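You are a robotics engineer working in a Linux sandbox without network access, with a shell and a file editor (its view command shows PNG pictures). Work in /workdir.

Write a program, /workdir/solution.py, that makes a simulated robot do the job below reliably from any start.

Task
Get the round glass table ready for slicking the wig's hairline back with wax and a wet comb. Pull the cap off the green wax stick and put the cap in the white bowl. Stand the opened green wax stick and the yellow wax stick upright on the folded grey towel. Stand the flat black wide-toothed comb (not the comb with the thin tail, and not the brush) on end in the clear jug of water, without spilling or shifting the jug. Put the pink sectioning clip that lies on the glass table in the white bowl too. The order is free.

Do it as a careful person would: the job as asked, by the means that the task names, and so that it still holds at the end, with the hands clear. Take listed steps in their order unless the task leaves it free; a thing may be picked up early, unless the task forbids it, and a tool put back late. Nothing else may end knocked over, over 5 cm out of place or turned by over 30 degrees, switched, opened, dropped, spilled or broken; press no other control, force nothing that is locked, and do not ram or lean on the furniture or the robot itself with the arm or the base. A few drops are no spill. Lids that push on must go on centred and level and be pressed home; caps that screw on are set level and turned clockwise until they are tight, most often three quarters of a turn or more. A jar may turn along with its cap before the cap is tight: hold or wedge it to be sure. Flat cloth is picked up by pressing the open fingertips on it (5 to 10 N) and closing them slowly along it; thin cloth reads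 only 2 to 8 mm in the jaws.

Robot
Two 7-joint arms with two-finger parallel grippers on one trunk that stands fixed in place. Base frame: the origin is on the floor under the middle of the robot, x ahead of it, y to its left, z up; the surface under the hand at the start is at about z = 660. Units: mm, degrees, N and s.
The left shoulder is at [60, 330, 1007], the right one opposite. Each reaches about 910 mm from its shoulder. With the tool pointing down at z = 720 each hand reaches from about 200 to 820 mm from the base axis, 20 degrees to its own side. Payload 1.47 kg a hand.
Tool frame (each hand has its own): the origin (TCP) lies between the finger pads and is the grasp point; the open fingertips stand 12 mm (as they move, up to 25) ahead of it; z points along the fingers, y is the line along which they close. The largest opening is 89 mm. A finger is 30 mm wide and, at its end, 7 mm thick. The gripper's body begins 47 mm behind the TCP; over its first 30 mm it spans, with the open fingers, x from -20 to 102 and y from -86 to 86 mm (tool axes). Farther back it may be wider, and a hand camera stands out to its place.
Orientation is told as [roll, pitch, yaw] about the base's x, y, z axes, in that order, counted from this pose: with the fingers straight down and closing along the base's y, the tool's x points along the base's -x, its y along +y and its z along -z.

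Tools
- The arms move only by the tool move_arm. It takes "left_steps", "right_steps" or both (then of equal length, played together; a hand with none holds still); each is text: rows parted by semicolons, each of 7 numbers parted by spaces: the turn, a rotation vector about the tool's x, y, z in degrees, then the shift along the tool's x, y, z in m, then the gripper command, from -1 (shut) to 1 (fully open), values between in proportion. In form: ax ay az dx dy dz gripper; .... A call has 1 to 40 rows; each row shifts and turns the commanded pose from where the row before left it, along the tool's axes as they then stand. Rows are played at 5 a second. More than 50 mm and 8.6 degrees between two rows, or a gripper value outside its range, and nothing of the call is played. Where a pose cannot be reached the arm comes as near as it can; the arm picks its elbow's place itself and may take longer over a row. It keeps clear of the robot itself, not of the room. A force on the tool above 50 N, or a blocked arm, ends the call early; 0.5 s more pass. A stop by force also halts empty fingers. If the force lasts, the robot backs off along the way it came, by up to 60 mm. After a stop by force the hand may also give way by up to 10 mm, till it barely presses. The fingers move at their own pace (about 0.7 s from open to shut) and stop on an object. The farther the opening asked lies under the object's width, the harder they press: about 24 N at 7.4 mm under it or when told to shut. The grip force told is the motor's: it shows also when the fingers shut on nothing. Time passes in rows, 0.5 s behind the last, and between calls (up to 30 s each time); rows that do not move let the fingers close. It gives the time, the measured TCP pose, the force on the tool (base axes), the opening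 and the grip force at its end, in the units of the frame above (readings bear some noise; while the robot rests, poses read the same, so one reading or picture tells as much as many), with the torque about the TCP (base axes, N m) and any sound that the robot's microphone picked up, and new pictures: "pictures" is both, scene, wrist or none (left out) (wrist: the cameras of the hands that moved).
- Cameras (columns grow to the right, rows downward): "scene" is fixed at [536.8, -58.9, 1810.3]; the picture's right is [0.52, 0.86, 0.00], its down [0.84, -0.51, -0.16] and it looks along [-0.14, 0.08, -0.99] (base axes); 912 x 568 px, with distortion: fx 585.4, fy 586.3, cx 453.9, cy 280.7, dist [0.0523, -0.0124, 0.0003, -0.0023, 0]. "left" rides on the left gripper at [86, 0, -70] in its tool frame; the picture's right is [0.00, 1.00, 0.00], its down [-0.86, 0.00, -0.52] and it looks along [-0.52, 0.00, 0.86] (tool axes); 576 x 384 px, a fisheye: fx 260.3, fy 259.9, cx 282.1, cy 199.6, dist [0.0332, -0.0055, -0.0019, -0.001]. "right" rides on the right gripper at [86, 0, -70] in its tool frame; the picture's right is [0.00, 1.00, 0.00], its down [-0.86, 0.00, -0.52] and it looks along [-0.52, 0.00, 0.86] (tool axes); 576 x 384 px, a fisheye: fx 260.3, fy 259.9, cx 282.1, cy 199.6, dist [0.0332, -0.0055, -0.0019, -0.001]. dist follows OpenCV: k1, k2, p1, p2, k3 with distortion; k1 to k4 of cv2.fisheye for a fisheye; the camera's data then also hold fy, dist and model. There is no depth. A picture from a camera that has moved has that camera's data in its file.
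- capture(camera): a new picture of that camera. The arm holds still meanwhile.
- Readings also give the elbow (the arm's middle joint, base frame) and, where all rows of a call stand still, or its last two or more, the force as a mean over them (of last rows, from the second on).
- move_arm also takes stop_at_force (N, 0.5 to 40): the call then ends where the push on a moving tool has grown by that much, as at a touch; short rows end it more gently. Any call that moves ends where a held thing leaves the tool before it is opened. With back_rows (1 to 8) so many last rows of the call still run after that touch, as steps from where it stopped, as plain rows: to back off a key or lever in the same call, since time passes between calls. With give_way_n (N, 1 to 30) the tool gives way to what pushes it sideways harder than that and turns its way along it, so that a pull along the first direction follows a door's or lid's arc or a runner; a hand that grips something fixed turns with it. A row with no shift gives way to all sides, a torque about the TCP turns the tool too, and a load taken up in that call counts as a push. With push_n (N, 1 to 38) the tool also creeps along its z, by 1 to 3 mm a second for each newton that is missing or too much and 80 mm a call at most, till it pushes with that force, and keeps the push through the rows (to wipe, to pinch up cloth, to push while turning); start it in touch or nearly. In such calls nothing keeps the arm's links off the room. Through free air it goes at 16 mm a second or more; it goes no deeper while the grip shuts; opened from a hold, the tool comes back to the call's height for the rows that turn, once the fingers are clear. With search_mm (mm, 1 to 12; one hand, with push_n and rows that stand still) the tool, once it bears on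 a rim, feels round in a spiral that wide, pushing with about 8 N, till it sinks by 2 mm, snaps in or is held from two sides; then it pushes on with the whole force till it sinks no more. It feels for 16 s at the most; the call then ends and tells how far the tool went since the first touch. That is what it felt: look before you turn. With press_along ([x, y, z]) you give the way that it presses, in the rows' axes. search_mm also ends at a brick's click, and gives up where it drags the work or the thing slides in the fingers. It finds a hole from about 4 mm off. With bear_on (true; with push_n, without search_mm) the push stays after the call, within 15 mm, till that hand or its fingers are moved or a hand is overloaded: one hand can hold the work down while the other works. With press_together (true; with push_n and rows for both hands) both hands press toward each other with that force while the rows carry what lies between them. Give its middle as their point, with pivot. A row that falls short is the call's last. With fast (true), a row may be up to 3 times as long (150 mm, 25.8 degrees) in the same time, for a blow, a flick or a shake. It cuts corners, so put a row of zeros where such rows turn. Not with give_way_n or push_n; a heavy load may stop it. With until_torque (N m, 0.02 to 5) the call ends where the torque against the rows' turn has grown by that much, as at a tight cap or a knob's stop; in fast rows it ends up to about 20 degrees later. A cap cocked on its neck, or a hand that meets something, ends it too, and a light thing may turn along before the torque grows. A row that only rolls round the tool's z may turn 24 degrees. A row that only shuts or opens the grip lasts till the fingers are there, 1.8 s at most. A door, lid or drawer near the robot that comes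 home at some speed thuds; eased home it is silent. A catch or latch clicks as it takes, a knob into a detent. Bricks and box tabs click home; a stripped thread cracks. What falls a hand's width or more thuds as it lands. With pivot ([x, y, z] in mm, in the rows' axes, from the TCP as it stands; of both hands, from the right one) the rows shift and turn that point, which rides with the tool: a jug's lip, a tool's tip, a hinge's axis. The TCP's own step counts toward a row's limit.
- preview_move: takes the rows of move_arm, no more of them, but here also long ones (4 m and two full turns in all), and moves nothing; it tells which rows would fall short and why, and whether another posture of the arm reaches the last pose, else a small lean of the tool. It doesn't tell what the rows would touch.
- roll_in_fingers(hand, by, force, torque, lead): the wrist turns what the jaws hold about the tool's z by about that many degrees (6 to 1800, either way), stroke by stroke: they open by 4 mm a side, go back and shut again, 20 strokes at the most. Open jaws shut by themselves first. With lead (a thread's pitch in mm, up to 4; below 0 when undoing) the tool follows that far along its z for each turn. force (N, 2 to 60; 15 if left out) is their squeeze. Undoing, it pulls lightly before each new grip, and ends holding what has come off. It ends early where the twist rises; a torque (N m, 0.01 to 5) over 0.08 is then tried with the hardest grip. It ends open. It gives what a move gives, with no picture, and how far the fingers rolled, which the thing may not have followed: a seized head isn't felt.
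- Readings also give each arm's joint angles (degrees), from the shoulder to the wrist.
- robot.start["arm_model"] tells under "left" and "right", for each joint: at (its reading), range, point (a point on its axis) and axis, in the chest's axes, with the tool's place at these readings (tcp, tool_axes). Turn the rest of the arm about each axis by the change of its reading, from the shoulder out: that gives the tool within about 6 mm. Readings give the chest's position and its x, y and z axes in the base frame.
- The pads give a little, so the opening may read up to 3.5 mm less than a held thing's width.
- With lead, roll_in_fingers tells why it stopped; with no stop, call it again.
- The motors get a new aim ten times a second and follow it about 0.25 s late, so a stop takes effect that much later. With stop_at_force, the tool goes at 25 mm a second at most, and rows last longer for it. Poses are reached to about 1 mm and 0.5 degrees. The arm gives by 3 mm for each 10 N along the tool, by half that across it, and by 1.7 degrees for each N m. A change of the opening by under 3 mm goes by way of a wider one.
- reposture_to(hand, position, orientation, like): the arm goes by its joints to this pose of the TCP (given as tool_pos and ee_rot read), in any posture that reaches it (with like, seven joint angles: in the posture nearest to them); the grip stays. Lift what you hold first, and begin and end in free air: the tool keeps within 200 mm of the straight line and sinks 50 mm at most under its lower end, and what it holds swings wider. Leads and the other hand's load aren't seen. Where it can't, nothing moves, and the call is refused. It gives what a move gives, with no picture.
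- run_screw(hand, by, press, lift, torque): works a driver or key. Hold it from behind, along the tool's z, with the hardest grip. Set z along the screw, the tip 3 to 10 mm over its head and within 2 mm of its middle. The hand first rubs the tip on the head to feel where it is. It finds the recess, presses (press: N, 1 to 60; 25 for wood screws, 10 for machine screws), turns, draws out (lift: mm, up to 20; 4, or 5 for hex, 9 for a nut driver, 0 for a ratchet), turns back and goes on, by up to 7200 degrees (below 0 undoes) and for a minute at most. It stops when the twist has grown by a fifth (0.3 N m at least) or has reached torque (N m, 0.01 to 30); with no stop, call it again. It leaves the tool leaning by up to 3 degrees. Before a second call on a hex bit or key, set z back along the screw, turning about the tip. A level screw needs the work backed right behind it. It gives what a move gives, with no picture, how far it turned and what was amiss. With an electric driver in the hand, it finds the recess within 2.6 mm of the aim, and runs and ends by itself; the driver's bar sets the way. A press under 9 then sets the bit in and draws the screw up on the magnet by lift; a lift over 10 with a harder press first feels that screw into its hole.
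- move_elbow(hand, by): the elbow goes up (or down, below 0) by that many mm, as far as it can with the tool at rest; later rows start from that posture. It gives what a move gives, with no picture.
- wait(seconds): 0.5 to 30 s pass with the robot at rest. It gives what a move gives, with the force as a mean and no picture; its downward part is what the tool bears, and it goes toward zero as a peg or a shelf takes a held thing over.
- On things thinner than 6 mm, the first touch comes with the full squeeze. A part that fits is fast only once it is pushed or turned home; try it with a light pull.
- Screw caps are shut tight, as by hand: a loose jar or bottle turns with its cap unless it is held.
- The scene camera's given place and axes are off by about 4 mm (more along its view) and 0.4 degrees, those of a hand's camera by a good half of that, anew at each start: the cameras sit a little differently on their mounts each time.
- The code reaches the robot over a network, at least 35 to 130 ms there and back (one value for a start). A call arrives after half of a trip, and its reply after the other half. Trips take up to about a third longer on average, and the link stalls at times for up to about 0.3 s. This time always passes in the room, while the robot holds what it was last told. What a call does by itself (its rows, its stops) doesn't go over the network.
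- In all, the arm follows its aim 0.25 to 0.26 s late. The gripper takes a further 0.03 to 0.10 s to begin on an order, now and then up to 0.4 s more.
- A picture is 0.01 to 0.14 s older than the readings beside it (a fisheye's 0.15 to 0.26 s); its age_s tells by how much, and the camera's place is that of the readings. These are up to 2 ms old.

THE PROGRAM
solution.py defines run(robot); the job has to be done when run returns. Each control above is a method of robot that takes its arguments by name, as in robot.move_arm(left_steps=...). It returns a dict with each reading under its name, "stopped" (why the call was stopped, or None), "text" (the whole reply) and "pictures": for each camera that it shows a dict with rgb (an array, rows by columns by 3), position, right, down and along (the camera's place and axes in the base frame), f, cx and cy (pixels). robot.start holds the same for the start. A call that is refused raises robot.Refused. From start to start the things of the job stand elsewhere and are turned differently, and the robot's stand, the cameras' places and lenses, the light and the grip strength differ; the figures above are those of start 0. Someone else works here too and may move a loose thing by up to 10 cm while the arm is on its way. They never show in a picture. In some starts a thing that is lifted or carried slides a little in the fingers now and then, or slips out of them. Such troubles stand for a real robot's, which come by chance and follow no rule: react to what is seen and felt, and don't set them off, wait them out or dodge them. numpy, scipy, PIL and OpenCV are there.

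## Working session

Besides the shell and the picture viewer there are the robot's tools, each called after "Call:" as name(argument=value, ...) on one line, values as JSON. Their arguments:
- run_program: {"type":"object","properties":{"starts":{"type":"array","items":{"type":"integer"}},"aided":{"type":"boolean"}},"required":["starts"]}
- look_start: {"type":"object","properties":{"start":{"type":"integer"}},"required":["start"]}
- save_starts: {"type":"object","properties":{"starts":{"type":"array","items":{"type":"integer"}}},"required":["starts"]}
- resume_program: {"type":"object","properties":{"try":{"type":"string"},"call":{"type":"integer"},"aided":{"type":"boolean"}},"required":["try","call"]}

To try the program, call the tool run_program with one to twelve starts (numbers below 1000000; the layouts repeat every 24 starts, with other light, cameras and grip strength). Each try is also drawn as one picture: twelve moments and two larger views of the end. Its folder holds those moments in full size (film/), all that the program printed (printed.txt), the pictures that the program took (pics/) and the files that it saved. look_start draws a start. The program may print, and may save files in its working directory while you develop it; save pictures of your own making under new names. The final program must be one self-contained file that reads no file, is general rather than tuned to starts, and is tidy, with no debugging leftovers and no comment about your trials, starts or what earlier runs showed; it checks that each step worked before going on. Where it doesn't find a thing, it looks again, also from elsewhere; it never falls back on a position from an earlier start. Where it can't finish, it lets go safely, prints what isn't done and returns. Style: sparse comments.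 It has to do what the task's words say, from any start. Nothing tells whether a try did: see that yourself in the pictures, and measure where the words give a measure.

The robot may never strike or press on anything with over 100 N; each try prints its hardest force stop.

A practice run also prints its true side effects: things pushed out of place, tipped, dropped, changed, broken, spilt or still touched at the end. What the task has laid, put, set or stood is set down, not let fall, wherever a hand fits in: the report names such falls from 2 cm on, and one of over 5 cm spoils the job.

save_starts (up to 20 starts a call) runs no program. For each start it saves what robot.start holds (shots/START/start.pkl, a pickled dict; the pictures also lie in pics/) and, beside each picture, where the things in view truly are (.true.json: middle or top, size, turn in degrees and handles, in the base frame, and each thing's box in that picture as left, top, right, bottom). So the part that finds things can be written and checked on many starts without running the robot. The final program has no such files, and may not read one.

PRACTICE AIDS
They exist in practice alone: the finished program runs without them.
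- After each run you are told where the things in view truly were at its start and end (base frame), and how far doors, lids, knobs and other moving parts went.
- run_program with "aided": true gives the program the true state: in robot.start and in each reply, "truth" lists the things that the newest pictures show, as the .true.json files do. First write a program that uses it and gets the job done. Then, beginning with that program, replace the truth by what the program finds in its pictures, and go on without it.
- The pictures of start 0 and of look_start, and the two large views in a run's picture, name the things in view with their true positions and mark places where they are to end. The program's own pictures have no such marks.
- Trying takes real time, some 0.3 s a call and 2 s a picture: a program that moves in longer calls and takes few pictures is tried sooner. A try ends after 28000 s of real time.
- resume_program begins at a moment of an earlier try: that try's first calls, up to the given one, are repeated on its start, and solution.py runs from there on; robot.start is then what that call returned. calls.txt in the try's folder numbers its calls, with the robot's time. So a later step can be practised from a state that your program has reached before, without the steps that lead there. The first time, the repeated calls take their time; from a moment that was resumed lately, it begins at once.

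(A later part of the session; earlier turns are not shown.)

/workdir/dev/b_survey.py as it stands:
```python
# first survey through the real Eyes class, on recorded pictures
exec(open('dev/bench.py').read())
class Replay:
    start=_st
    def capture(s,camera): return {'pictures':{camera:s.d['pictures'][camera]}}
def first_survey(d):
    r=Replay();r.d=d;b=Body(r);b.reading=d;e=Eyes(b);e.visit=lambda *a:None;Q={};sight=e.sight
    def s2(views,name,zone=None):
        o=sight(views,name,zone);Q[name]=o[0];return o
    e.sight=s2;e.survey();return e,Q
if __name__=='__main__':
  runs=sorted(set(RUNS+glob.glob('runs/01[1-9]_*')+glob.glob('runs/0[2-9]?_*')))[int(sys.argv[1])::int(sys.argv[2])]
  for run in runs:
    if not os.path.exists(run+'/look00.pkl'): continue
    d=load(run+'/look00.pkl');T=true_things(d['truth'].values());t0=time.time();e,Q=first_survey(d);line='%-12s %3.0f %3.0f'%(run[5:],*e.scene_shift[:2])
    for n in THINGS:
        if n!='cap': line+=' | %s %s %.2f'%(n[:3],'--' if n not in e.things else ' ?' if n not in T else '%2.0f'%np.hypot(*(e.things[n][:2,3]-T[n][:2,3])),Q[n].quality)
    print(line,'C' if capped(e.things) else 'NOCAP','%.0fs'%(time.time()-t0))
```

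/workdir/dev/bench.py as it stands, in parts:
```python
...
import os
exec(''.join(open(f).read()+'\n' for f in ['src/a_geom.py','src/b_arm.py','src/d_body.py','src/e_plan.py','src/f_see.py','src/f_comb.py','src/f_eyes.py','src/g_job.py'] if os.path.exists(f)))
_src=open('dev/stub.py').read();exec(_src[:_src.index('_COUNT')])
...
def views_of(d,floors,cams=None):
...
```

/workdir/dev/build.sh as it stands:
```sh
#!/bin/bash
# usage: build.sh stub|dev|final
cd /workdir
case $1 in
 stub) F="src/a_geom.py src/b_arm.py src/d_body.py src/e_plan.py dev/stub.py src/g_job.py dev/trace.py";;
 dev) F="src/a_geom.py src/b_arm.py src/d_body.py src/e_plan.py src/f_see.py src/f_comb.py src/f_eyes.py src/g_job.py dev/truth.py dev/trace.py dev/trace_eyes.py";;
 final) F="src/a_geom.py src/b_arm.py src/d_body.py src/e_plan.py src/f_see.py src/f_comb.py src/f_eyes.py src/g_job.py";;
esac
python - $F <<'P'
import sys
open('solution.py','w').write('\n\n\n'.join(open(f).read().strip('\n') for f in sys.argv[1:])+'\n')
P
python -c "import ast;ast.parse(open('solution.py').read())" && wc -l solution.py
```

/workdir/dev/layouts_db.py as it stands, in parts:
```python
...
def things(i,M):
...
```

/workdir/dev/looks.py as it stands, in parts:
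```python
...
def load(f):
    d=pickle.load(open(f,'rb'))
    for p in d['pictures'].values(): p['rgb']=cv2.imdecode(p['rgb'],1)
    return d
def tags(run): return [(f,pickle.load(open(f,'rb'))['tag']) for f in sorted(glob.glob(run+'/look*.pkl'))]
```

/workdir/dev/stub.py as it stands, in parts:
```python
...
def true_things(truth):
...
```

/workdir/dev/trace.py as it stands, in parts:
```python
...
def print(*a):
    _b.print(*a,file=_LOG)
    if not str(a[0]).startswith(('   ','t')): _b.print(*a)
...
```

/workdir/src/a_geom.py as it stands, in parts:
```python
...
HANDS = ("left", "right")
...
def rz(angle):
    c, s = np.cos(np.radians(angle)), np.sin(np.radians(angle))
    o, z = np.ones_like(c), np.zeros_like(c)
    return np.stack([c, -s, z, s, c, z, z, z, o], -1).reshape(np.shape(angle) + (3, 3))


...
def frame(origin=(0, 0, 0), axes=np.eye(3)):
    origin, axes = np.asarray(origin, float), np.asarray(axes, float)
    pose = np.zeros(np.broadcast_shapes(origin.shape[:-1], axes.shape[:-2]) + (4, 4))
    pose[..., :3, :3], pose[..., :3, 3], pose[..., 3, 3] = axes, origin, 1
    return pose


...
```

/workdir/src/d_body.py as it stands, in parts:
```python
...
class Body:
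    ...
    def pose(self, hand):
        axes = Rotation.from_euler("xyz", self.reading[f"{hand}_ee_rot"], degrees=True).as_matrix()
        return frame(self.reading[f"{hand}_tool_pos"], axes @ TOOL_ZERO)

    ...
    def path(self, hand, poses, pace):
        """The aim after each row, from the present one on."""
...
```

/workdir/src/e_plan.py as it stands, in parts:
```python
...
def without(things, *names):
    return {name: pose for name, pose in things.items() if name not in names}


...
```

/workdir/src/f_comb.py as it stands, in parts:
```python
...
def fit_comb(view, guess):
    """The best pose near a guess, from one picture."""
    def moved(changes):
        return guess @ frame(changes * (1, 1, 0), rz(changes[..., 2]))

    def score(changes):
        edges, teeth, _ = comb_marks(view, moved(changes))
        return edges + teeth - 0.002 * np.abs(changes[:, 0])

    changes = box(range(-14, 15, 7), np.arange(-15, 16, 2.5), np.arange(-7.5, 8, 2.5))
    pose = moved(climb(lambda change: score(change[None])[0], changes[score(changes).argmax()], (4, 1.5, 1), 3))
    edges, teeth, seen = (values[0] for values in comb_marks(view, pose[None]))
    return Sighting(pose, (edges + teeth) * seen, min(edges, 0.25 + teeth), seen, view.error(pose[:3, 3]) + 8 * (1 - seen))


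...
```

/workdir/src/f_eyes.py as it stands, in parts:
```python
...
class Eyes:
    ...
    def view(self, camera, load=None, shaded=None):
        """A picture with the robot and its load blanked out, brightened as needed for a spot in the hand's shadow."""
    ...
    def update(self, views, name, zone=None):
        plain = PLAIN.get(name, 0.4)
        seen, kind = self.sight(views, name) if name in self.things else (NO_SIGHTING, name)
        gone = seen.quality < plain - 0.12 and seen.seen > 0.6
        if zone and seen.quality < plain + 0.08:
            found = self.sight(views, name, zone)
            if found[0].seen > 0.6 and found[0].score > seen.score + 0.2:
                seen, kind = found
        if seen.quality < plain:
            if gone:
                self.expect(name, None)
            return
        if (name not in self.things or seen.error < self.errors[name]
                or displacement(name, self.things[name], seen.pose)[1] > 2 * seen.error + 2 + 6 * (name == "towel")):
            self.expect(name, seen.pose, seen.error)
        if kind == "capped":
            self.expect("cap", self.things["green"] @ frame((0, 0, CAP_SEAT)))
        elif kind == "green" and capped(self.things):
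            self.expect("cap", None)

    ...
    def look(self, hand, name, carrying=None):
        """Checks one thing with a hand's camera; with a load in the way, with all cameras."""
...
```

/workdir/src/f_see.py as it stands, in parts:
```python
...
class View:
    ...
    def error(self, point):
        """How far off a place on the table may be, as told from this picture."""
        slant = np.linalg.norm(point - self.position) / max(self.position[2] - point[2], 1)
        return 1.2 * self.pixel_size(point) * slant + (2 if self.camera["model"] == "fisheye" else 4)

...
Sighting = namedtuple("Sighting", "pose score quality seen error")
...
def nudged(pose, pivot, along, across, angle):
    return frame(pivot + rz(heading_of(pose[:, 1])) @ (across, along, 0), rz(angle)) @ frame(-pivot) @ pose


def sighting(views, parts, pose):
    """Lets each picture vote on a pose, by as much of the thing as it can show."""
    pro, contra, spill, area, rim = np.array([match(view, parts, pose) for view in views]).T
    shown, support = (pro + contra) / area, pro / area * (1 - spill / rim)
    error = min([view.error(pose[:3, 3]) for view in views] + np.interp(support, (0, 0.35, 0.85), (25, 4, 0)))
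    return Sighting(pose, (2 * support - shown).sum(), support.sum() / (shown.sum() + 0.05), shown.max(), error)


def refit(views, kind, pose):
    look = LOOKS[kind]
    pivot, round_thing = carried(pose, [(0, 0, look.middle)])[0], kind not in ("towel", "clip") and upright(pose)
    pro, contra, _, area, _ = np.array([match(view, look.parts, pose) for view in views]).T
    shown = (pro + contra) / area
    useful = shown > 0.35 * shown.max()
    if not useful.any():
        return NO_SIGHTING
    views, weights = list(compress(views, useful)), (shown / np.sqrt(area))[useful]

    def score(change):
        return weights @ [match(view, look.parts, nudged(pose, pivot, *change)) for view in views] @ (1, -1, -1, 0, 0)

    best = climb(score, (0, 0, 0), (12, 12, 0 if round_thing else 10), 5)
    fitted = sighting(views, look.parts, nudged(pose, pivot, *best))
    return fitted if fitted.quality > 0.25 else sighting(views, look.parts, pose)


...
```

View /workdir/out/m.png

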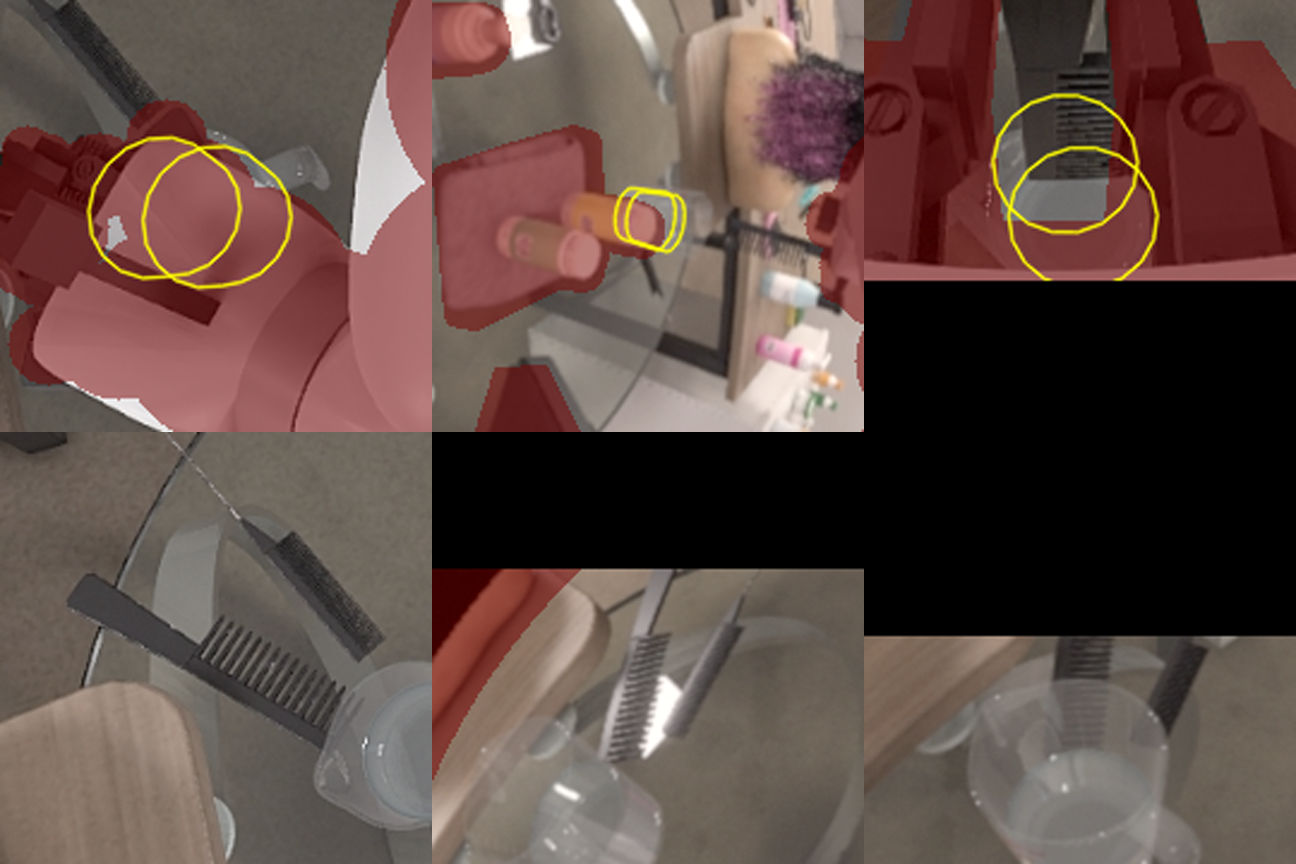

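```bash
cd /workdir && python - <<'E'
def sub(f,a,b):
    s=open(f).read();assert s.count(a)==1,(f,a);open(f,'w').write(s.replace(a,b))
sub('src/f_see.py','''    fitted = sighting(views, look.parts, nudged(pose, pivot, *best))
    return fitted if fitted.quality > 0.25 else sighting(views, look.parts, pose)
''','''    fitted, unmoved = (sighting(views, look.parts, one) for one in (nudged(pose, pivot, *best), pose))
    convincing = fitted.quality > 0.25 and fitted.score - unmoved.score > (np.hypot(*best[:2]) - 8) / 60
    return fitted if convincing else unmoved
''')
sub('src/f_eyes.py','''found[0].score > seen.score + 0.2:''','''found[0].score > seen.score + (0.2 if gone else 0.6):''')
sub('src/f_eyes.py','''[1] > 2 * seen.error + 2 + 6 * (name == "towel")):''','''[1] > 3 * seen.error):''')
sub('src/f_comb.py','''Sighting(pose, (edges + teeth) * seen, min(edges, 0.25 + teeth), seen, view.error(pose[:3, 3]) + 8 * (1 - seen))
''','''Sighting(pose, (edges + teeth) * quality * seen, quality, seen, view.error(pose[:3, 3]) + 8 * (1 - seen))
''')
sub('src/f_comb.py','''    return Sighting(pose, (edges''','''    quality = min(edges, 0.25 + teeth)
    return Sighting(pose, (edges''')
E
cat > dev/b_moved.py <<'E'
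# carrying looks with a prior that is right or off, through the real Eyes.look
exec(open('dev/bench.py').read())
class Replay:
    start=_st
    def capture(s,camera): return {'pictures':{camera:s.d['pictures'][camera]}}
rng=np.random.default_rng(0);R=collections.defaultdict(list)
for run in sorted(glob.glob('runs/01[2-9]_*'))[int(sys.argv[1])::2]:
    fl={};K={}
    for f,t in tags(run) if os.path.exists(run+'/look00.pkl') else ():
        K.update(true_things(pickle.load(open(f,'rb'))['truth'].values()))
        if not fl: views_of(load(f),fl)
        w=t.split()
        if len(w)==3 and w[1] in sys.argv[2].split(',') and w[2]!='-':
            n=w[1];r=Replay();r.d=load(f);b=Body(r);b.reading=r.d;e=Eyes(b);e.floors=fl
            vs=[e.view(c,(w[2],K[w[2]]) if w[2]!='comb' else None) for c in ('scene',*HANDS)]
            for off in (4,25,70):
                e.things.clear();e.things.update(without(K,w[2]));e.errors[n]=6;e.things[n]=frame(rz(rng.uniform(0,360))[:,0]*off)@K[n]
                e.update(vs,n,(e.things[n][:2,3],140))
                R[n,off].append((np.hypot(*(e.things[n]-K[n])[:2,3]) if n in e.things else -1,f[9:-4]))
for k,v in sorted(R.items()):
    a=np.array([x[0] for x in v]);print(k,len(v),'lost',(a<0).sum(),'<12:',((a>=0)&(a<12)).sum(),'unchanged',(abs(a-k[1])<.01).sum(),[(x[1],round(x[0])) for x in v if x[0]>=12 and abs(x[0]-k[1])>.01])
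E
python dev/b_moved.py 0 jug,bowl > /tmp/n0.txt & python dev/b_moved.py 1 jug,bowl > /tmp/n1.txt; wait; cat /tmp/n0.txt /tmp/n1.txt
```

```text
('bowl', 4) 35 lost 0 <12: 35 unchanged 19 []
('bowl', 25) 35 lost 0 <12: 22 unchanged 13 []
('bowl', 70) 35 lost 2 <12: 28 unchanged 4 [('start63/look22', 35)]
('jug', 4) 29 lost 0 <12: 29 unchanged 27 []
('jug', 25) 29 lost 0 <12: 12 unchanged 15 [('start61/look27', 15), ('start73/look48', 19)]
('jug', 70) 29 lost 8 <12: 16 unchanged 1 [('start49/look32', 16), ('start61/look27', 15), ('start73/look48', 103), ('start73/look50', 15)]
('bowl', 4) 36 lost 0 <12: 36 unchanged 19 []
('bowl', 25) 36 lost 0 <12: 23 unchanged 13 []
('bowl', 70) 36 lost 4 <12: 30 unchanged 2 []
('jug', 4) 17 lost 0 <12: 17 unchanged 15 []
('jug', 25) 17 lost 0 <12: 11 unchanged 6 []
('jug', 70) 17 lost 1 <12: 16 unchanged 0 []
```

```bash
cd /workdir && (python dev/b_survey.py 0 2 > /tmp/s0.txt & python dev/b_survey.py 1 2 > /tmp/s1.txt; wait); python - <<'E'
import re,numpy as np
for fs in (('/tmp/s0_old.txt','/tmp/s1_old.txt'),('/tmp/s0.txt','/tmp/s1.txt')):
    t=''.join(open(f).read() for f in fs)
    print(len(t.splitlines()),'NOCAP' in t,{n:(len(re.findall(n+' --',t)),np.percentile([int(x) for x in re.findall(n+r' +(\d+) ',t)],[50,90,100]).round().tolist(),min(map(float,re.findall(n+r' .. (\S+)',t)))) for n in 'tow bow jug bot yel gre cli com'.split()})
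E
```

```text
50 False {'tow': (0, [4.0, 6.0, 7.0], 0.72), 'bow': (0, [4.0, 6.0, 8.0], 0.7), 'jug': (0, [4.0, 5.0, 6.0], 0.74), 'bot': (0, [6.0, 15.0, 24.0], 0.62), 'yel': (0, [4.0, 5.0, 9.0], 0.62), 'gre': (0, [4.0, 5.0, 7.0], 0.65), 'cli': (0, [4.0, 6.0, 9.0], 0.71), 'com': (0, [4.0, 6.0, 9.0], 0.53)}
56 False {'tow': (0, [4.0, 6.0, 7.0], 0.72), 'bow': (0, [4.0, 6.0, 8.0], 0.7), 'jug': (0, [3.0, 6.0, 8.0], 0.75), 'bot': (0, [6.0, 14.0, 24.0], 0.62), 'yel': (0, [4.0, 5.0, 9.0], 0.62), 'gre': (0, [4.0, 5.0, 7.0], 0.65), 'cli': (0, [4.0, 6.0, 9.0], 0.71), 'com': (0, [4.0, 6.0, 9.0], 0.51)}
```

```bash
cd /workdir && dev/build.sh dev
```

```text
1704 solution.py
```

Call:
run_program(starts=[121,80,81,83,84,85,86,87], aided=true)

```text
start 121: the program ran to its end; ended at 388 s after 234 calls; force stops 0; side effects: none; picture: runs/019_start121/film.png
truly, at the start (base frame, mm): green hair wax stick middle [361.0, -361.0, 718.0], turned 45.0 degrees; tint bowl middle [242.0, -242.0, 689.0], turned 141.0 degrees; folded hand towel middle [561.0, -118.0, 687.0], turned 129.0 degrees; yellow hair wax stick middle [459.0, -569.0, 718.0], turned 23.0 degrees; wide-tooth comb middle [234.0, -52.0, 663.0], turned -145.0 degrees; water jug middle [674.0, -367.0, 717.0], turned 140.0 degrees; sectioning clip middle [333.0, -503.0, 665.0], turned 38.0 degrees; wax stick cap middle [361.0, -361.0, 766.0], turned 45.0 degrees; foam mousse pump middle [637.0, 140.0, 821.0], slid to -0.0 (shut 0.0, open 13.0); yellow stick wax middle [459.0, -569.0, 760.0], slid to 8.0 (shut 0.0, open 8.0); foam mousse bottle middle [636.0, 141.0, 733.0], turned 45.0 degrees; pink clip jaw middle [333.0, -503.0, 672.0], turned to -0.0 degrees (shut 0.0, open 28.0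); green wax stick twist base middle [361.0, -361.0, 666.0], turned to -0.0 degrees (shut 0.0, open 540.0); yellow wax stick twist base middle [459.0, -569.0, 666.0], turned to 540.0 degrees (shut 0.0, open 540.0)
truly, at the end (base frame, mm): green hair wax stick middle [527.0, -71.0, 774.0], turned 75.0 degrees; tint bowl middle [242.0, -242.0, 689.0], turned 141.0 degrees; folded hand towel middle [561.0, -118.0, 687.0], turned 129.0 degrees; yellow hair wax stick middle [595.0, -158.0, 774.0], turned 98.0 degrees; wide-tooth comb middle [678.0, -401.0, 756.0], turned 83.0 degrees; water jug middle [674.0, -367.0, 717.0], turned 140.0 degrees; sectioning clip middle [222.0, -248.0, 696.0], turned 147.0 degrees; yellow stick wax middle [595.0, -158.0, 815.0], slid to 8.0 (shut 0.0, open 8.0); pink clip jaw middle [226.0, -250.0, 701.0], turned to -0.0 degrees (shut 0.0, open 28.0); wax stick cap middle [253.0, -229.0, 681.0], turned 31.0 degrees; foam mousse pump middle [637.0, 140.0, 821.0], slid to -0.0 (shut 0.0, open 13.0)
truly, parts that move: foam mousse pump slides from 0 (shut) to 13 (open) mm: -0 at the start, -0 to -0 on the way, -0 at the end; yellow stick wax slides from 0 (shut) to 8 (open) mm: 8 at the start, 8 to 8 on the way, 8 at the end; pink clip jaw turns from 0 (shut) to 28 (open) degrees: -0 at the start, -0 to -0 on the way, -0 at the end; green wax stick twist base turns from 0 (shut) to 540 (open) degrees: -0 at the start, -0 to 0.4 on the way, 0.4 at the end; yellow wax stick twist base turns from 0 (shut) to 540 (open) degrees: 540 at the start, 540 to 540 on the way, 540 at the end
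Done.

start 80: the program ran to its end; ended at 526 s after 342 calls; force stops 0; side effects: none; picture: runs/019_start80/film.png
truly, at the start (base frame, mm): green hair wax stick middle [361.0, -361.0, 718.0], turned 45.0 degrees; tint bowl middle [226.0, -301.0, 689.0], turned -40.0 degrees; folded hand towel middle [488.0, -127.0, 687.0], turned 131.0 degrees; yellow hair wax stick middle [459.0, -569.0, 718.0], turned 23.0 degrees; wide-tooth comb middle [223.0, -29.0, 663.0], turned 51.0 degrees; water jug middle [715.0, -395.0, 717.0], turned 178.0 degrees; sectioning clip middle [530.0, -465.0, 665.0], turned 23.0 degrees; wax stick cap middle [361.0, -361.0, 766.0], turned 45.0 degrees; green wax stick twist base middle [361.0, -361.0, 666.0], turned to -0.0 degrees (shut 0.0, open 540.0); yellow stick wax middle [459.0, -569.0, 760.0], slid to 8.0 (shut 0.0, open 8.0); pink clip jaw middle [530.0, -465.0, 672.0], turned to -0.0 degrees (shut 0.0, open 28.0); foam mousse bottle middle [636.0, 141.0, 733.0], turned 45.0 degrees; yellow wax stick twist base middle [459.0, -569.0, 666.0], turned to 540.0 degrees (shut 0.0, open 540.0)
truly, at the end (base frame, mm): green hair wax stick middle [524.0, -166.0, 774.0], turned 105.0 degrees; tint bowl middle [228.0, -302.0, 689.0], turned -40.0 degrees; folded hand towel middle [488.0, -127.0, 687.0], turned 131.0 degrees; yellow hair wax stick middle [448.0, -80.0, 774.0], turned 43.0 degrees; wide-tooth comb middle [738.0, -371.0, 756.0], turned -117.0 degrees; water jug middle [715.0, -395.0, 717.0], turned 178.0 degrees; sectioning clip middle [211.0, -318.0, 701.0], turned 164.0 degrees; yellow stick wax middle [448.0, -80.0, 815.0], slid to 8.0 (shut 0.0, open 8.0); pink clip jaw middle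 [209.0, -317.0, 695.0], turned to -0.0 degrees (shut 0.0, open 28.0); wax stick cap middle [244.0, -293.0, 681.0], turned -31.0 degrees; foam mousse pump middle [637.0, 140.0, 821.0], slid to -0.0 (shut 0.0, open 13.0)
truly, parts that move: green wax stick twist base turns from 0 (shut) to 540 (open) degrees: -0 at the start, -0 to 1 on the way, 1 at the end; yellow stick wax slides from 0 (shut) to 8 (open) mm: 8 at the start, 8 to 8 on the way, 8 at the end; pink clip jaw turns from 0 (shut) to 28 (open) degrees: -0 at the start, -0 to -0 on the way, -0 at the end; yellow wax stick twist base turns from 0 (shut) to 540 (open) degrees: 540 at the start, 539.9 to 540 on the way, 540 at the end; foam mousse pump slides from 0 (shut) to 13 (open) mm: -0 at the start, -0 to -0 on the way, -0 at the end
Looking again: the clip slipped out of the fingers.
Looking again: the clip is not where it was.
Looking again: the comb was put on the table for another try.
Looking again: the comb slipped out of the fingers.
Looking again: the comb slipped out of the fingers.
Done.

start 81: the program ran to its end; ended at 331 s after 207 calls; force stops 0; side effects: none; picture: runs/019_start81/film.png
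truly, at the start (base frame, mm): green hair wax stick middle [610.0, -150.0, 718.0], turned 90.0 degrees; tint bowl middle [469.0, -186.0, 689.0], turned 144.0 degrees; folded hand towel middle [515.0, 177.0, 687.0], turned 84.0 degrees; yellow hair wax stick middle [828.0, -227.0, 718.0], turned 68.0 degrees; wide-tooth comb middle [286.0, 83.0, 663.0], turned 132.0 degrees; water jug middle [700.0, 234.0, 717.0], turned -68.0 degrees; sectioning clip middle [655.0, -211.0, 665.0], turned 15.0 degrees; foam mousse pump middle [451.0, 400.0, 821.0], slid to -0.0 (shut 0.0, open 13.0); wax stick cap middle [610.0, -150.0, 766.0], turned 90.0 degrees; foam mousse bottle middle [450.0, 400.0, 733.0], turned 90.0 degrees; green wax stick twist base middle [610.0, -150.0, 666.0], turned to -0.0 degrees (shut 0.0, open 540.0); pink clip jaw middle [655.0, -211.0, 672.0], turned to -0.0 degrees (shut 0.0, open 28.0)
truly, at the end (base frame, mm): green hair wax stick middle [510.0, 123.0, 774.0], turned 106.0 degrees; tint bowl middle [470.0, -186.0, 689.0], turned 144.0 degrees; folded hand towel middle [515.0, 177.0, 687.0], turned 84.0 degrees; yellow hair wax stick middle [519.0, 246.0, 774.0], turned 143.0 degrees; wide-tooth comb middle [720.0, 257.0, 756.0], turned -148.0 degrees; water jug middle [700.0, 234.0, 717.0], turned -68.0 degrees; sectioning clip middle [448.0, -190.0, 697.0], turned 149.0 degrees; foam mousse pump middle [451.0, 400.0, 821.0], slid to -0.0 (shut 0.0, open 13.0); yellow stick wax middle [519.0, 246.0, 815.0], slid to 8.0 (shut 0.0, open 8.0); foam mousse bottle middle [450.0, 400.0, 733.0], turned 90.0 degrees; pink clip jaw middle [451.0, -192.0, 702.0], turned to -0.0 degrees (shut 0.0, open 28.0)
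truly, parts that move: foam mousse pump slides from 0 (shut) to 13 (open) mm: -0 at the start, -0 to -0 on the way, -0 at the end; green wax stick twist base turns from 0 (shut) to 540 (open) degrees: -0 at the start, -0 to 0.2 on the way, 0.1 at the end; pink clip jaw turns from 0 (shut) to 28 (open) degrees: -0 at the start, -0 to 0.8 on the way, -0 at the end; yellow stick wax slides from 0 (shut) to 8 (open) mm: 8 at the start, 8 to 8 on the way, 8 at the end; yellow wax stick twist base turns from 0 (shut) to 540 (open) degrees: 540 at the start, 539.8 to 540 on the way, 539.8 at the end
Looking again: the comb is not where it was.
Done.

start 83: the program ran to its end; ended at 340 s after 216 calls; force stops 0; side effects: none; picture: runs/019_start83/film.png
truly, at the start (base frame, mm): green hair wax stick middle [510.0, -100.0, 718.0], turned 90.0 degrees; tint bowl middle [385.0, -125.0, 689.0], turned -90.0 degrees; folded hand towel middle [430.0, 130.0, 687.0], turned 90.0 degrees; yellow hair wax stick middle [727.0, -177.0, 718.0], turned 68.0 degrees; wide-tooth comb middle [236.0, 298.0, 663.0], turned 52.0 degrees; water jug middle [629.0, 196.0, 717.0], turned 52.0 degrees; sectioning clip middle [518.0, -201.0, 665.0], turned -154.0 degrees; wax stick cap middle [510.0, -100.0, 766.0], turned 90.0 degrees; foam mousse pump middle [351.0, 450.0, 821.0], slid to -0.0 (shut 0.0, open 13.0); foam mousse bottle middle [350.0, 450.0, 733.0], turned 90.0 degrees; pink clip jaw middle [518.0, -200.0, 672.0], turned to -0.0 degrees (shut 0.0, open 28.0); green wax stick twist base middle [510.0, -100.0, 666.0], turned to -0.0 degrees (shut 0.0, open 540.0)
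truly, at the end (base frame, mm): green hair wax stick middle [429.0, 191.0, 774.0], turned 60.0 degrees; tint bowl middle [386.0, -124.0, 689.0], turned -90.0 degrees; folded hand towel middle [430.0, 130.0, 687.0], turned 90.0 degrees; yellow hair wax stick middle [427.0, 82.0, 774.0], turned 174.0 degrees; wide-tooth comb middle [620.0, 161.0, 754.0], turned 86.0 degrees; water jug middle [629.0, 196.0, 717.0], turned 52.0 degrees; sectioning clip middle [368.0, -132.0, 696.0], turned 76.0 degrees; foam mousse pump middle [351.0, 450.0, 821.0], slid to -0.0 (shut 0.0, open 13.0); foam mousse bottle middle [350.0, 450.0, 733.0], turned 90.0 degrees; yellow stick wax middle [427.0, 82.0, 815.0], slid to 8.0 (shut 0.0, open 8.0); green wax stick twist base middle [429.0, 191.0, 721.0], turned to 0.1 degrees (shut 0.0, open 540.0)
truly, parts that move: foam mousse pump slides from 0 (shut) to 13 (open) mm: -0 at the start, -0 to -0 on the way, -0 at the end; pink clip jaw turns from 0 (shut) to 28 (open) degrees: -0 at the start, -0 to -0 on the way, -0 at the end; green wax stick twist base turns from 0 (shut) to 540 (open) degrees: -0 at the start, -0 to 0.1 on the way, 0.1 at the end; yellow stick wax slides from 0 (shut) to 8 (open) mm: 8 at the start, 8 to 8 on the way, 8 at the end; yellow wax stick twist base turns from 0 (shut) to 540 (open) degrees: 540 at the start, 539.8 to 540 on the way, 540 at the end
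Done.

start 84: the program ran to its end; ended at 297 s after 193 calls; force stops 0; side effects: none; picture: runs/019_start84/film.png
truly, at the start (base frame, mm): green hair wax stick middle [467.0, -113.0, 718.0], turned 45.0 degrees; tint bowl middle [366.0, -38.0, 689.0], turned -48.0 degrees; folded hand towel middle [688.0, 242.0, 687.0], turned 134.0 degrees; yellow hair wax stick middle [565.0, -322.0, 718.0], turned 23.0 degrees; wide-tooth comb middle [477.0, 352.0, 663.0], turned -106.0 degrees; water jug middle [876.0, -5.0, 717.0], turned 70.0 degrees; sectioning clip middle [490.0, -246.0, 665.0], turned -137.0 degrees; wax stick cap middle [467.0, -113.0, 766.0], turned 45.0 degrees; yellow stick wax middle [565.0, -322.0, 760.0], slid to 8.0 (shut 0.0, open 8.0); pink clip jaw middle [491.0, -245.0, 672.0], turned to -0.0 degrees (shut 0.0, open 28.0); green wax stick twist base middle [467.0, -113.0, 666.0], turned to -0.0 degrees (shut 0.0, open 540.0); yellow wax stick twist base middle [565.0, -322.0, 666.0], turned to 540.0 degrees (shut 0.0, open 540.0); foam mousse pump middle [744.0, 388.0, 821.0], slid to -0.0 (shut 0.0, open 13.0)
truly, at the end (base frame, mm): green hair wax stick middle [728.0, 210.0, 774.0], turned 90.0 degrees; tint bowl middle [367.0, -39.0, 689.0], turned -48.0 degrees; folded hand towel middle [688.0, 242.0, 687.0], turned 134.0 degrees; yellow hair wax stick middle [649.0, 288.0, 774.0], turned 83.0 degrees; wide-tooth comb middle [845.0, -18.0, 756.0], turned 6.0 degrees; water jug middle [876.0, -5.0, 717.0], turned 70.0 degrees; sectioning clip middle [361.0, -54.0, 695.0], turned 10.0 degrees; yellow stick wax middle [649.0, 288.0, 815.0], slid to 8.0 (shut 0.0, open 8.0)
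truly, parts that move: yellow stick wax slides from 0 (shut) to 8 (open) mm: 8 at the start, 8 to 8 on the way, 8 at the end; pink clip jaw turns from 0 (shut) to 28 (open) degrees: -0 at the start, -0 to -0 on the way, -0 at the end; green wax stick twist base turns from 0 (shut) to 540 (open) degrees: -0 at the start, -0 to 0.3 on the way, 0.2 at the end; yellow wax stick twist base turns from 0 (shut) to 540 (open) degrees: 540 at the start, 540 to 540 on the way, 540 at the end; foam mousse pump slides from 0 (shut) to 13 (open) mm: -0 at the start, -0 to -0 on the way, -0 at the end
Done.

start 85: the program ran to its end; ended at 445 s after 287 calls; force stops 0; side effects: none; picture: runs/019_start85/film.png
truly, at the start (base frame, mm): green hair wax stick middle [510.0, -100.0, 718.0], turned 90.0 degrees; tint bowl middle [362.0, -79.0, 689.0], turned -18.0 degrees; folded hand towel middle [430.0, 198.0, 687.0], turned -153.0 degrees; yellow hair wax stick middle [727.0, -177.0, 718.0], turned 68.0 degrees; wide-tooth comb middle [225.0, 61.0, 663.0], turned 98.0 degrees; water jug middle [768.0, 184.0, 717.0], turned -135.0 degrees; sectioning clip middle [656.0, 13.0, 665.0], turned 170.0 degrees; foam mousse pump middle [351.0, 450.0, 821.0], slid to -0.0 (shut 0.0, open 13.0); wax stick cap middle [510.0, -100.0, 766.0], turned 90.0 degrees; foam mousse bottle middle [350.0, 450.0, 733.0], turned 90.0 degrees; pink clip jaw middle [657.0, 13.0, 672.0], turned to -0.0 degrees (shut 0.0, open 28.0); green wax stick twist base middle [510.0, -100.0, 666.0], turned to -0.0 degrees (shut 0.0, open 540.0)
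truly, at the end (base frame, mm): green hair wax stick middle [480.0, 229.0, 774.0], turned 105.0 degrees; tint bowl middle [362.0, -79.0, 689.0], turned -19.0 degrees; folded hand towel middle [430.0, 198.0, 687.0], turned -153.0 degrees; yellow hair wax stick middle [381.0, 176.0, 774.0], turned 128.0 degrees; wide-tooth comb middle [785.0, 166.0, 756.0], turned 113.0 degrees; water jug middle [768.0, 184.0, 717.0], turned -135.0 degrees; sectioning clip middle [343.0, -71.0, 696.0], turned -149.0 degrees; foam mousse pump middle [351.0, 450.0, 821.0], slid to -0.0 (shut 0.0, open 13.0); yellow stick wax middle [381.0, 176.0, 815.0], slid to 8.0 (shut 0.0, open 8.0); foam mousse bottle middle [350.0, 450.0, 733.0], turned 90.0 degrees; green wax stick twist base middle [480.0, 229.0, 721.0], turned to 0.2 degrees (shut 0.0, open 540.0); yellow wax stick twist base middle [381.0, 176.0, 721.0], turned to 540.0 degrees (shut 0.0, open 540.0)
truly, parts that move: foam mousse pump slides from 0 (shut) to 13 (open) mm: -0 at the start, -0 to -0 on the way, -0 at the end; pink clip jaw turns from 0 (shut) to 28 (open) degrees: -0 at the start, -0 to -0 on the way, -0 at the end; green wax stick twist base turns from 0 (shut) to 540 (open) degrees: -0 at the start, -0 to 0.3 on the way, 0.2 at the end; yellow stick wax slides from 0 (shut) to 8 (open) mm: 8 at the start, 8 to 8 on the way, 8 at the end; yellow wax stick twist base turns from 0 (shut) to 540 (open) degrees: 540 at the start, 539.9 to 540 on the way, 540 at the end
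Looking again: the fingers missed the comb.
Looking again: the comb cannot be reached that way.
Looking again: the comb cannot be reached that way.
Looking again: the comb cannot be reached that way.
Looking again: the fingertips did not touch where they should.
Done.

start 86: the program ran to its end; ended at 289 s after 189 calls; force stops 0; side effects: none; picture: runs/019_start86/film.png
truly, at the start (base frame, mm): green hair wax stick middle [560.0, -50.0, 718.0], turned 90.0 degrees; tint bowl middle [401.0, -73.0, 689.0], turned 91.0 degrees; folded hand towel middle [472.0, 223.0, 687.0], turned -109.0 degrees; yellow hair wax stick middle [777.0, -127.0, 718.0], turned 68.0 degrees; wide-tooth comb middle [247.0, 129.0, 663.0], turned 67.0 degrees; water jug middle [715.0, 136.0, 717.0], turned -172.0 degrees; sectioning clip middle [720.0, -4.0, 665.0], turned -155.0 degrees; foam mousse pump middle [401.0, 500.0, 821.0], slid to -0.0 (shut 0.0, open 13.0); wax stick cap middle [560.0, -50.0, 766.0], turned 90.0 degrees; foam mousse bottle middle [400.0, 500.0, 733.0], turned 90.0 degrees
truly, at the end (base frame, mm): green hair wax stick middle [492.0, 273.0, 774.0], turned 106.0 degrees; tint bowl middle [401.0, -73.0, 689.0], turned 91.0 degrees; folded hand towel middle [472.0, 223.0, 687.0], turned -109.0 degrees; yellow hair wax stick middle [451.0, 170.0, 774.0], turned 83.0 degrees; wide-tooth comb middle [720.0, 111.0, 756.0], turned 79.0 degrees; water jug middle [715.0, 136.0, 717.0], turned -172.0 degrees; sectioning clip middle [387.0, -88.0, 696.0], turned 176.0 degrees; foam mousse pump middle [401.0, 500.0, 821.0], slid to -0.0 (shut 0.0, open 13.0); yellow stick wax middle [451.0, 170.0, 815.0], slid to 8.0 (shut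 0.0, open 8.0); foam mousse bottle middle [400.0, 500.0, 733.0], turned 90.0 degrees; green wax stick twist base middle [492.0, 273.0, 721.0], turned to 1.4 degrees (shut 0.0, open 540.0); yellow wax stick twist base middle [451.0, 170.0, 721.0], turned to 539.5 degrees (shut 0.0, open 540.0)
truly, parts that move: foam mousse pump slides from 0 (shut) to 13 (open) mm: -0 at the start, -0 to -0 on the way, -0 at the end; yellow stick wax slides from 0 (shut) to 8 (open) mm: 8 at the start, 8 to 8 on the way, 8 at the end; green wax stick twist base turns from 0 (shut) to 540 (open) degrees: -0 at the start, -0 to 1.4 on the way, 1.4 at the end; yellow wax stick twist base turns from 0 (shut) to 540 (open) degrees: 540 at the start, 539.4 to 540 on the way, 539.5 at the end; pink clip jaw turns from 0 (shut) to 28 (open) degrees: -0 at the start, -0 to -0 on the way, -0 at the end
Done.

start 87: the program ran to its end; ended at 330 s after 207 calls; force stops 0; side effects: none; picture: runs/019_start87/film.png
truly, at the start (base frame, mm): green hair wax stick middle [396.0, -113.0, 718.0], turned 45.0 degrees; tint bowl middle [332.0, 18.0, 689.0], turned 18.0 degrees; folded hand towel middle [540.0, 144.0, 687.0], turned 152.0 degrees; yellow hair wax stick middle [495.0, -322.0, 718.0], turned 23.0 degrees; wide-tooth comb middle [415.0, 374.0, 663.0], turned 77.0 degrees; water jug middle [719.0, -36.0, 717.0], turned 1.0 degrees; sectioning clip middle [358.0, -211.0, 665.0], turned 128.0 degrees; wax stick cap middle [396.0, -113.0, 766.0], turned 45.0 degrees; yellow stick wax middle [495.0, -322.0, 760.0], slid to 8.0 (shut 0.0, open 8.0); pink clip jaw middle [358.0, -211.0, 672.0], turned to -0.0 degrees (shut 0.0, open 28.0); green wax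 stick twist base middle [396.0, -113.0, 666.0], turned to -0.0 degrees (shut 0.0, open 540.0); yellow wax stick twist base middle [495.0, -322.0, 666.0], turned to 540.0 degrees (shut 0.0, open 540.0); tail comb middle [644.0, -311.0, 662.0], turned 70.0 degrees
truly, at the end (base frame, mm): green hair wax stick middle [591.0, 124.0, 774.0], turned 46.0 degrees; tint bowl middle [333.0, 17.0, 689.0], turned 18.0 degrees; folded hand towel middle [540.0, 144.0, 687.0], turned 152.0 degrees; yellow hair wax stick middle [492.0, 176.0, 774.0], turned 10.0 degrees; wide-tooth comb middle [711.0, -63.0, 756.0], turned 92.0 degrees; water jug middle [719.0, -36.0, 717.0], turned 1.0 degrees; sectioning clip middle [346.0, 1.0, 695.0], turned 71.0 degrees; yellow stick wax middle [492.0, 176.0, 815.0], slid to 8.0 (shut 0.0, open 8.0); foam mousse pump middle [673.0, 388.0, 821.0], slid to -0.0 (shut 0.0, open 13.0); yellow wax stick twist base middle [492.0, 176.0, 721.0], turned to 539.7 degrees (shut 0.0, open 540.0)
truly, parts that move: yellow stick wax slides from 0 (shut) to 8 (open) mm: 8 at the start, 8 to 8 on the way, 8 at the end; pink clip jaw turns from 0 (shut) to 28 (open) degrees: -0 at the start, -0 to -0 on the way, -0 at the end; green wax stick twist base turns from 0 (shut) to 540 (open) degrees: -0 at the start, -0 to 0.1 on the way, 0 at the end; yellow wax stick twist base turns from 0 (shut) to 540 (open) degrees: 540 at the start, 539.5 to 540 on the way, 539.7 at the end; foam mousse pump slides from 0 (shut) to 13 (open) mm: -0 at the start, -0 to -0 on the way, -0 at the end
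Looking again: the clip is not where it was.
Done.
```

```bash
cd /workdir; for s in 80 85; do echo == $s; awk '/STEP (clip|comb)/{f=1} f' runs/019_start$s/log.txt | cut -c1-190 | grep -v "towel:\|bowl:\|bottle:\|yellow:\|green:\|cap:\|      clip:\|   look.*- t\|      jug.*kept\|      comb.*kept"; done
```

```text
== 80
t183 STEP clip right cost 1.9 bowl
   t206 r [ 555. -456.  686.] gap 42.0 touch 
   t214 r [ 412. -401.  807.] gap 0.1 stopped in row 10 (right hand): the held thing left the tool; the commanded pose is now the measured one 
Looking again: the clip slipped out of the fingers.
   look19 survey t222 cpu54 shift [-6.  9.  0.]
t222 STEP clip right cost 1.7 bowl
Looking again: the clip is not where it was.
   look23 survey t249 cpu62 shift [-6.  9.  0.]
t249 STEP clip right cost 1.7 bowl
   t272 r [ 426. -554.  686.] gap 41.5 touch 
   look27 right bowl clip t282 cpu71 shift [-6.  9.  0.]
   t289 r [ 202. -315.  741.] gap 12.9 touch 
   look28 survey t297 cpu72 shift [-6.  9.  0.]
t297 STEP comb right cost 16.9 slide
      comb: comb q0.63 s1.00 v0.8 e3.7 -> at [226. -29. 663.] ERR 3
      comb: comb q0.75 s0.97 v1.1 e3.2 -> at [222. -26. 663.] ERR 3
   t323 r [253. -20. 688.] gap 65.6 touch 
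   look32 survey t336 cpu84 shift [-6.  9.  0.]
      comb: comb q0.60 s1.00 v1.4 e6.0 -> at [271. -46. 663.] ERR 8
t336 STEP comb right cost 9.0 jug
      comb: comb q0.70 s1.00 v1.1 e3.8 -> at [273. -57. 663.] ERR 3
      comb: comb q0.78 s1.00 v1.4 e3.2 -> at [274. -55. 663.] ERR 2
   t361 r [ 248. -109.  685.] gap 49.7 touch 
   t380 r [485. 110. 688.] gap 24.1 touch 
Looking again: the comb was put on the table for another try.
   look36 survey t391 cpu92 shift [-6.  9.  0.]
      comb: comb q0.77 s1.00 v2.1 e6.2 -> at [530.  74. 663.] ERR 5
t391 STEP comb right cost 0.6 jug
      comb: comb q0.70 s1.00 v1.2 e3.9 -> at [526.  69. 663.] ERR 3
      comb: comb q0.72 s1.00 v1.2 e3.7 -> at [528.  71. 663.] ERR 2
   t413 r [478. 118. 685.] gap 50.1 touch 
   t418 r [478. 116. 854.] gap 0.0 stopped in row 10 (right hand): the held thing left the tool; the commanded pose is now the measured one 
Looking again: the comb slipped out of the fingers.
   look40 survey t427 cpu98 shift [-6.  9.  0.]
      comb: ANY comb q0.76 s1.00 v2.0 e6.2 -> at [522.  80. 663.] ERR 6
t427 STEP comb right cost 0.7 jug
      comb: comb q0.76 s1.00 v1.3 e3.6 -> at [526.  74. 663.] ERR 4
   t451 r [478. 119. 685.] gap 50.1 touch 
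   t459 r [510.  30. 938.] gap 0.1 stopped in row 9 (right hand): the held thing left the tool; the commanded pose is now the measured one ['heard: thud']
Looking again: the comb slipped out of the fingers.
   look44 survey t465 cpu108 shift [-6.  9.  0.]
      comb: ANY comb q0.77 s1.00 v2.0 e6.2 -> at [513.  88. 663.] ERR 6
t465 STEP comb right cost 0.5 jug
      comb: comb q0.67 s1.00 v1.0 e4.0 -> at [510.  79. 663.] ERR 4
      comb: comb q0.73 s1.00 v1.3 e3.6 -> at [511.  83. 663.] ERR 2
   t490 r [462. 130. 685.] gap 50.1 touch 
   look48 right jug comb t505 cpu118 shift [-6.  9.  0.]
      jug: jug q0.85 s1.00 v1.4 e6.4 -> at [ 727. -391.  660.] ERR 5
   t515 r [ 725. -374.  839.] gap 25.2 touch 
   look49 survey t526 cpu118 shift [-6.  9.  0.]
      new in jug 0.81
Done.
== 85
t193 STEP clip left cost 0.4 bowl
   t214 l [632.  15. 684.] gap 41.3 touch 
   look19 left bowl clip t224 cpu44 shift [3. 3. 0.]
   t231 l [337. -73. 736.] gap 12.3 touch 
   look20 survey t245 cpu44 shift [3. 3. 0.]
t245 STEP comb left cost 1.9 jug
      comb: comb q0.64 s1.00 v1.0 e3.9 -> at [227.  57. 663.] ERR 4
      comb: comb q0.80 s1.00 v1.4 e3.7 -> at [225.  60. 663.] ERR 1
   t265 l [246.  -6. 685.] gap 49.9 touch 
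Looking again: the fingers missed the comb.
   look24 survey t276 cpu51 shift [3. 3. 0.]
      comb: comb q0.38 s1.00 v0.8 e5.9 ANY comb q0.77 s1.00 v2.9 e5.5 -> at [209. 153. 663.] ERR 3
t276 STEP comb left cost 8.8 jug
   cannot follow left [ 33. -12.  27. 133.  -2.  76. -21.]
Looking again: the comb cannot be reached that way.
   look25 survey t292 cpu61 shift [3. 3. 0.]
      jug: jug q0.87 s1.00 v2.3 e6.1 -> at [776. 196. 660.] ERR 5
      comb: comb q0.78 s1.00 v3.0 e5.5 -> at [209. 153. 663.] ERR 3
t292 STEP comb right cost 9.7 jug
   cannot follow right [ 26. -18.  35. 143.  36.  41. -63.]
Looking again: the comb cannot be reached that way.
   look26 survey t305 cpu66 shift [3. 3. 0.]
t305 STEP comb left cost 11.9 jug
   cannot follow left [ 55.  -7.   8. 129.  -6.  77. -17.]
Looking again: the comb cannot be reached that way.
   look27 survey t320 cpu71 shift [3. 3. 0.]
      comb: comb q0.78 s1.00 v3.0 e5.5 -> at [209. 153. 663.] ERR 3
t320 STEP comb right cost 11.2 jug
      comb: comb q0.77 s1.00 v1.4 e3.7 -> at [207. 152. 663.] ERR 4
   t338 r [232.  60. 699.] gap 50.2  ["hed as far as the arm can: row 7 (row 7: the arm would meet the robot's body; short by 5.0 mm and 0.0 degrees)"]
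   t338 r [232.  60. 699.] gap 50.2  ["hed as far as the arm can: row 1 (row 1: the arm would meet the robot's body; short by 3.0 mm and 0.0 degrees)"]
Looking again: the fingertips did not touch where they should.
   look31 survey t346 cpu77 shift [3. 3. 0.]
t346 STEP comb right cost 12.0 slide
      comb: comb q0.77 s1.00 v1.4 e3.7 -> at [208. 143. 663.] ERR 7
      comb: comb q0.84 s1.00 v1.6 e2.9 -> at [209. 145. 663.] ERR 5
   t373 r [215. 122. 690.] gap 66.5 touch 
   look35 survey t387 cpu88 shift [3. 3. 0.]
      comb: comb q0.68 s1.00 v2.4 e5.5 -> at [262. 111. 662.] ERR 3
t387 STEP comb left cost 1.6 jug
      comb: comb q0.72 s1.00 v1.3 e3.9 -> at [263. 106. 662.] ERR 2
      comb: comb q0.83 s1.00 v1.4 e3.7 -> at [263. 108. 662.] ERR 1
   t407 l [267.  40. 685.] gap 49.8 touch 
   look39 left jug comb t423 cpu95 shift [3. 3. 0.]
   t434 l [790. 188. 838.] gap 25.1 touch 
   look40 survey t445 cpu96 shift [3. 3. 0.]
      new in jug 0.75
Done.
```

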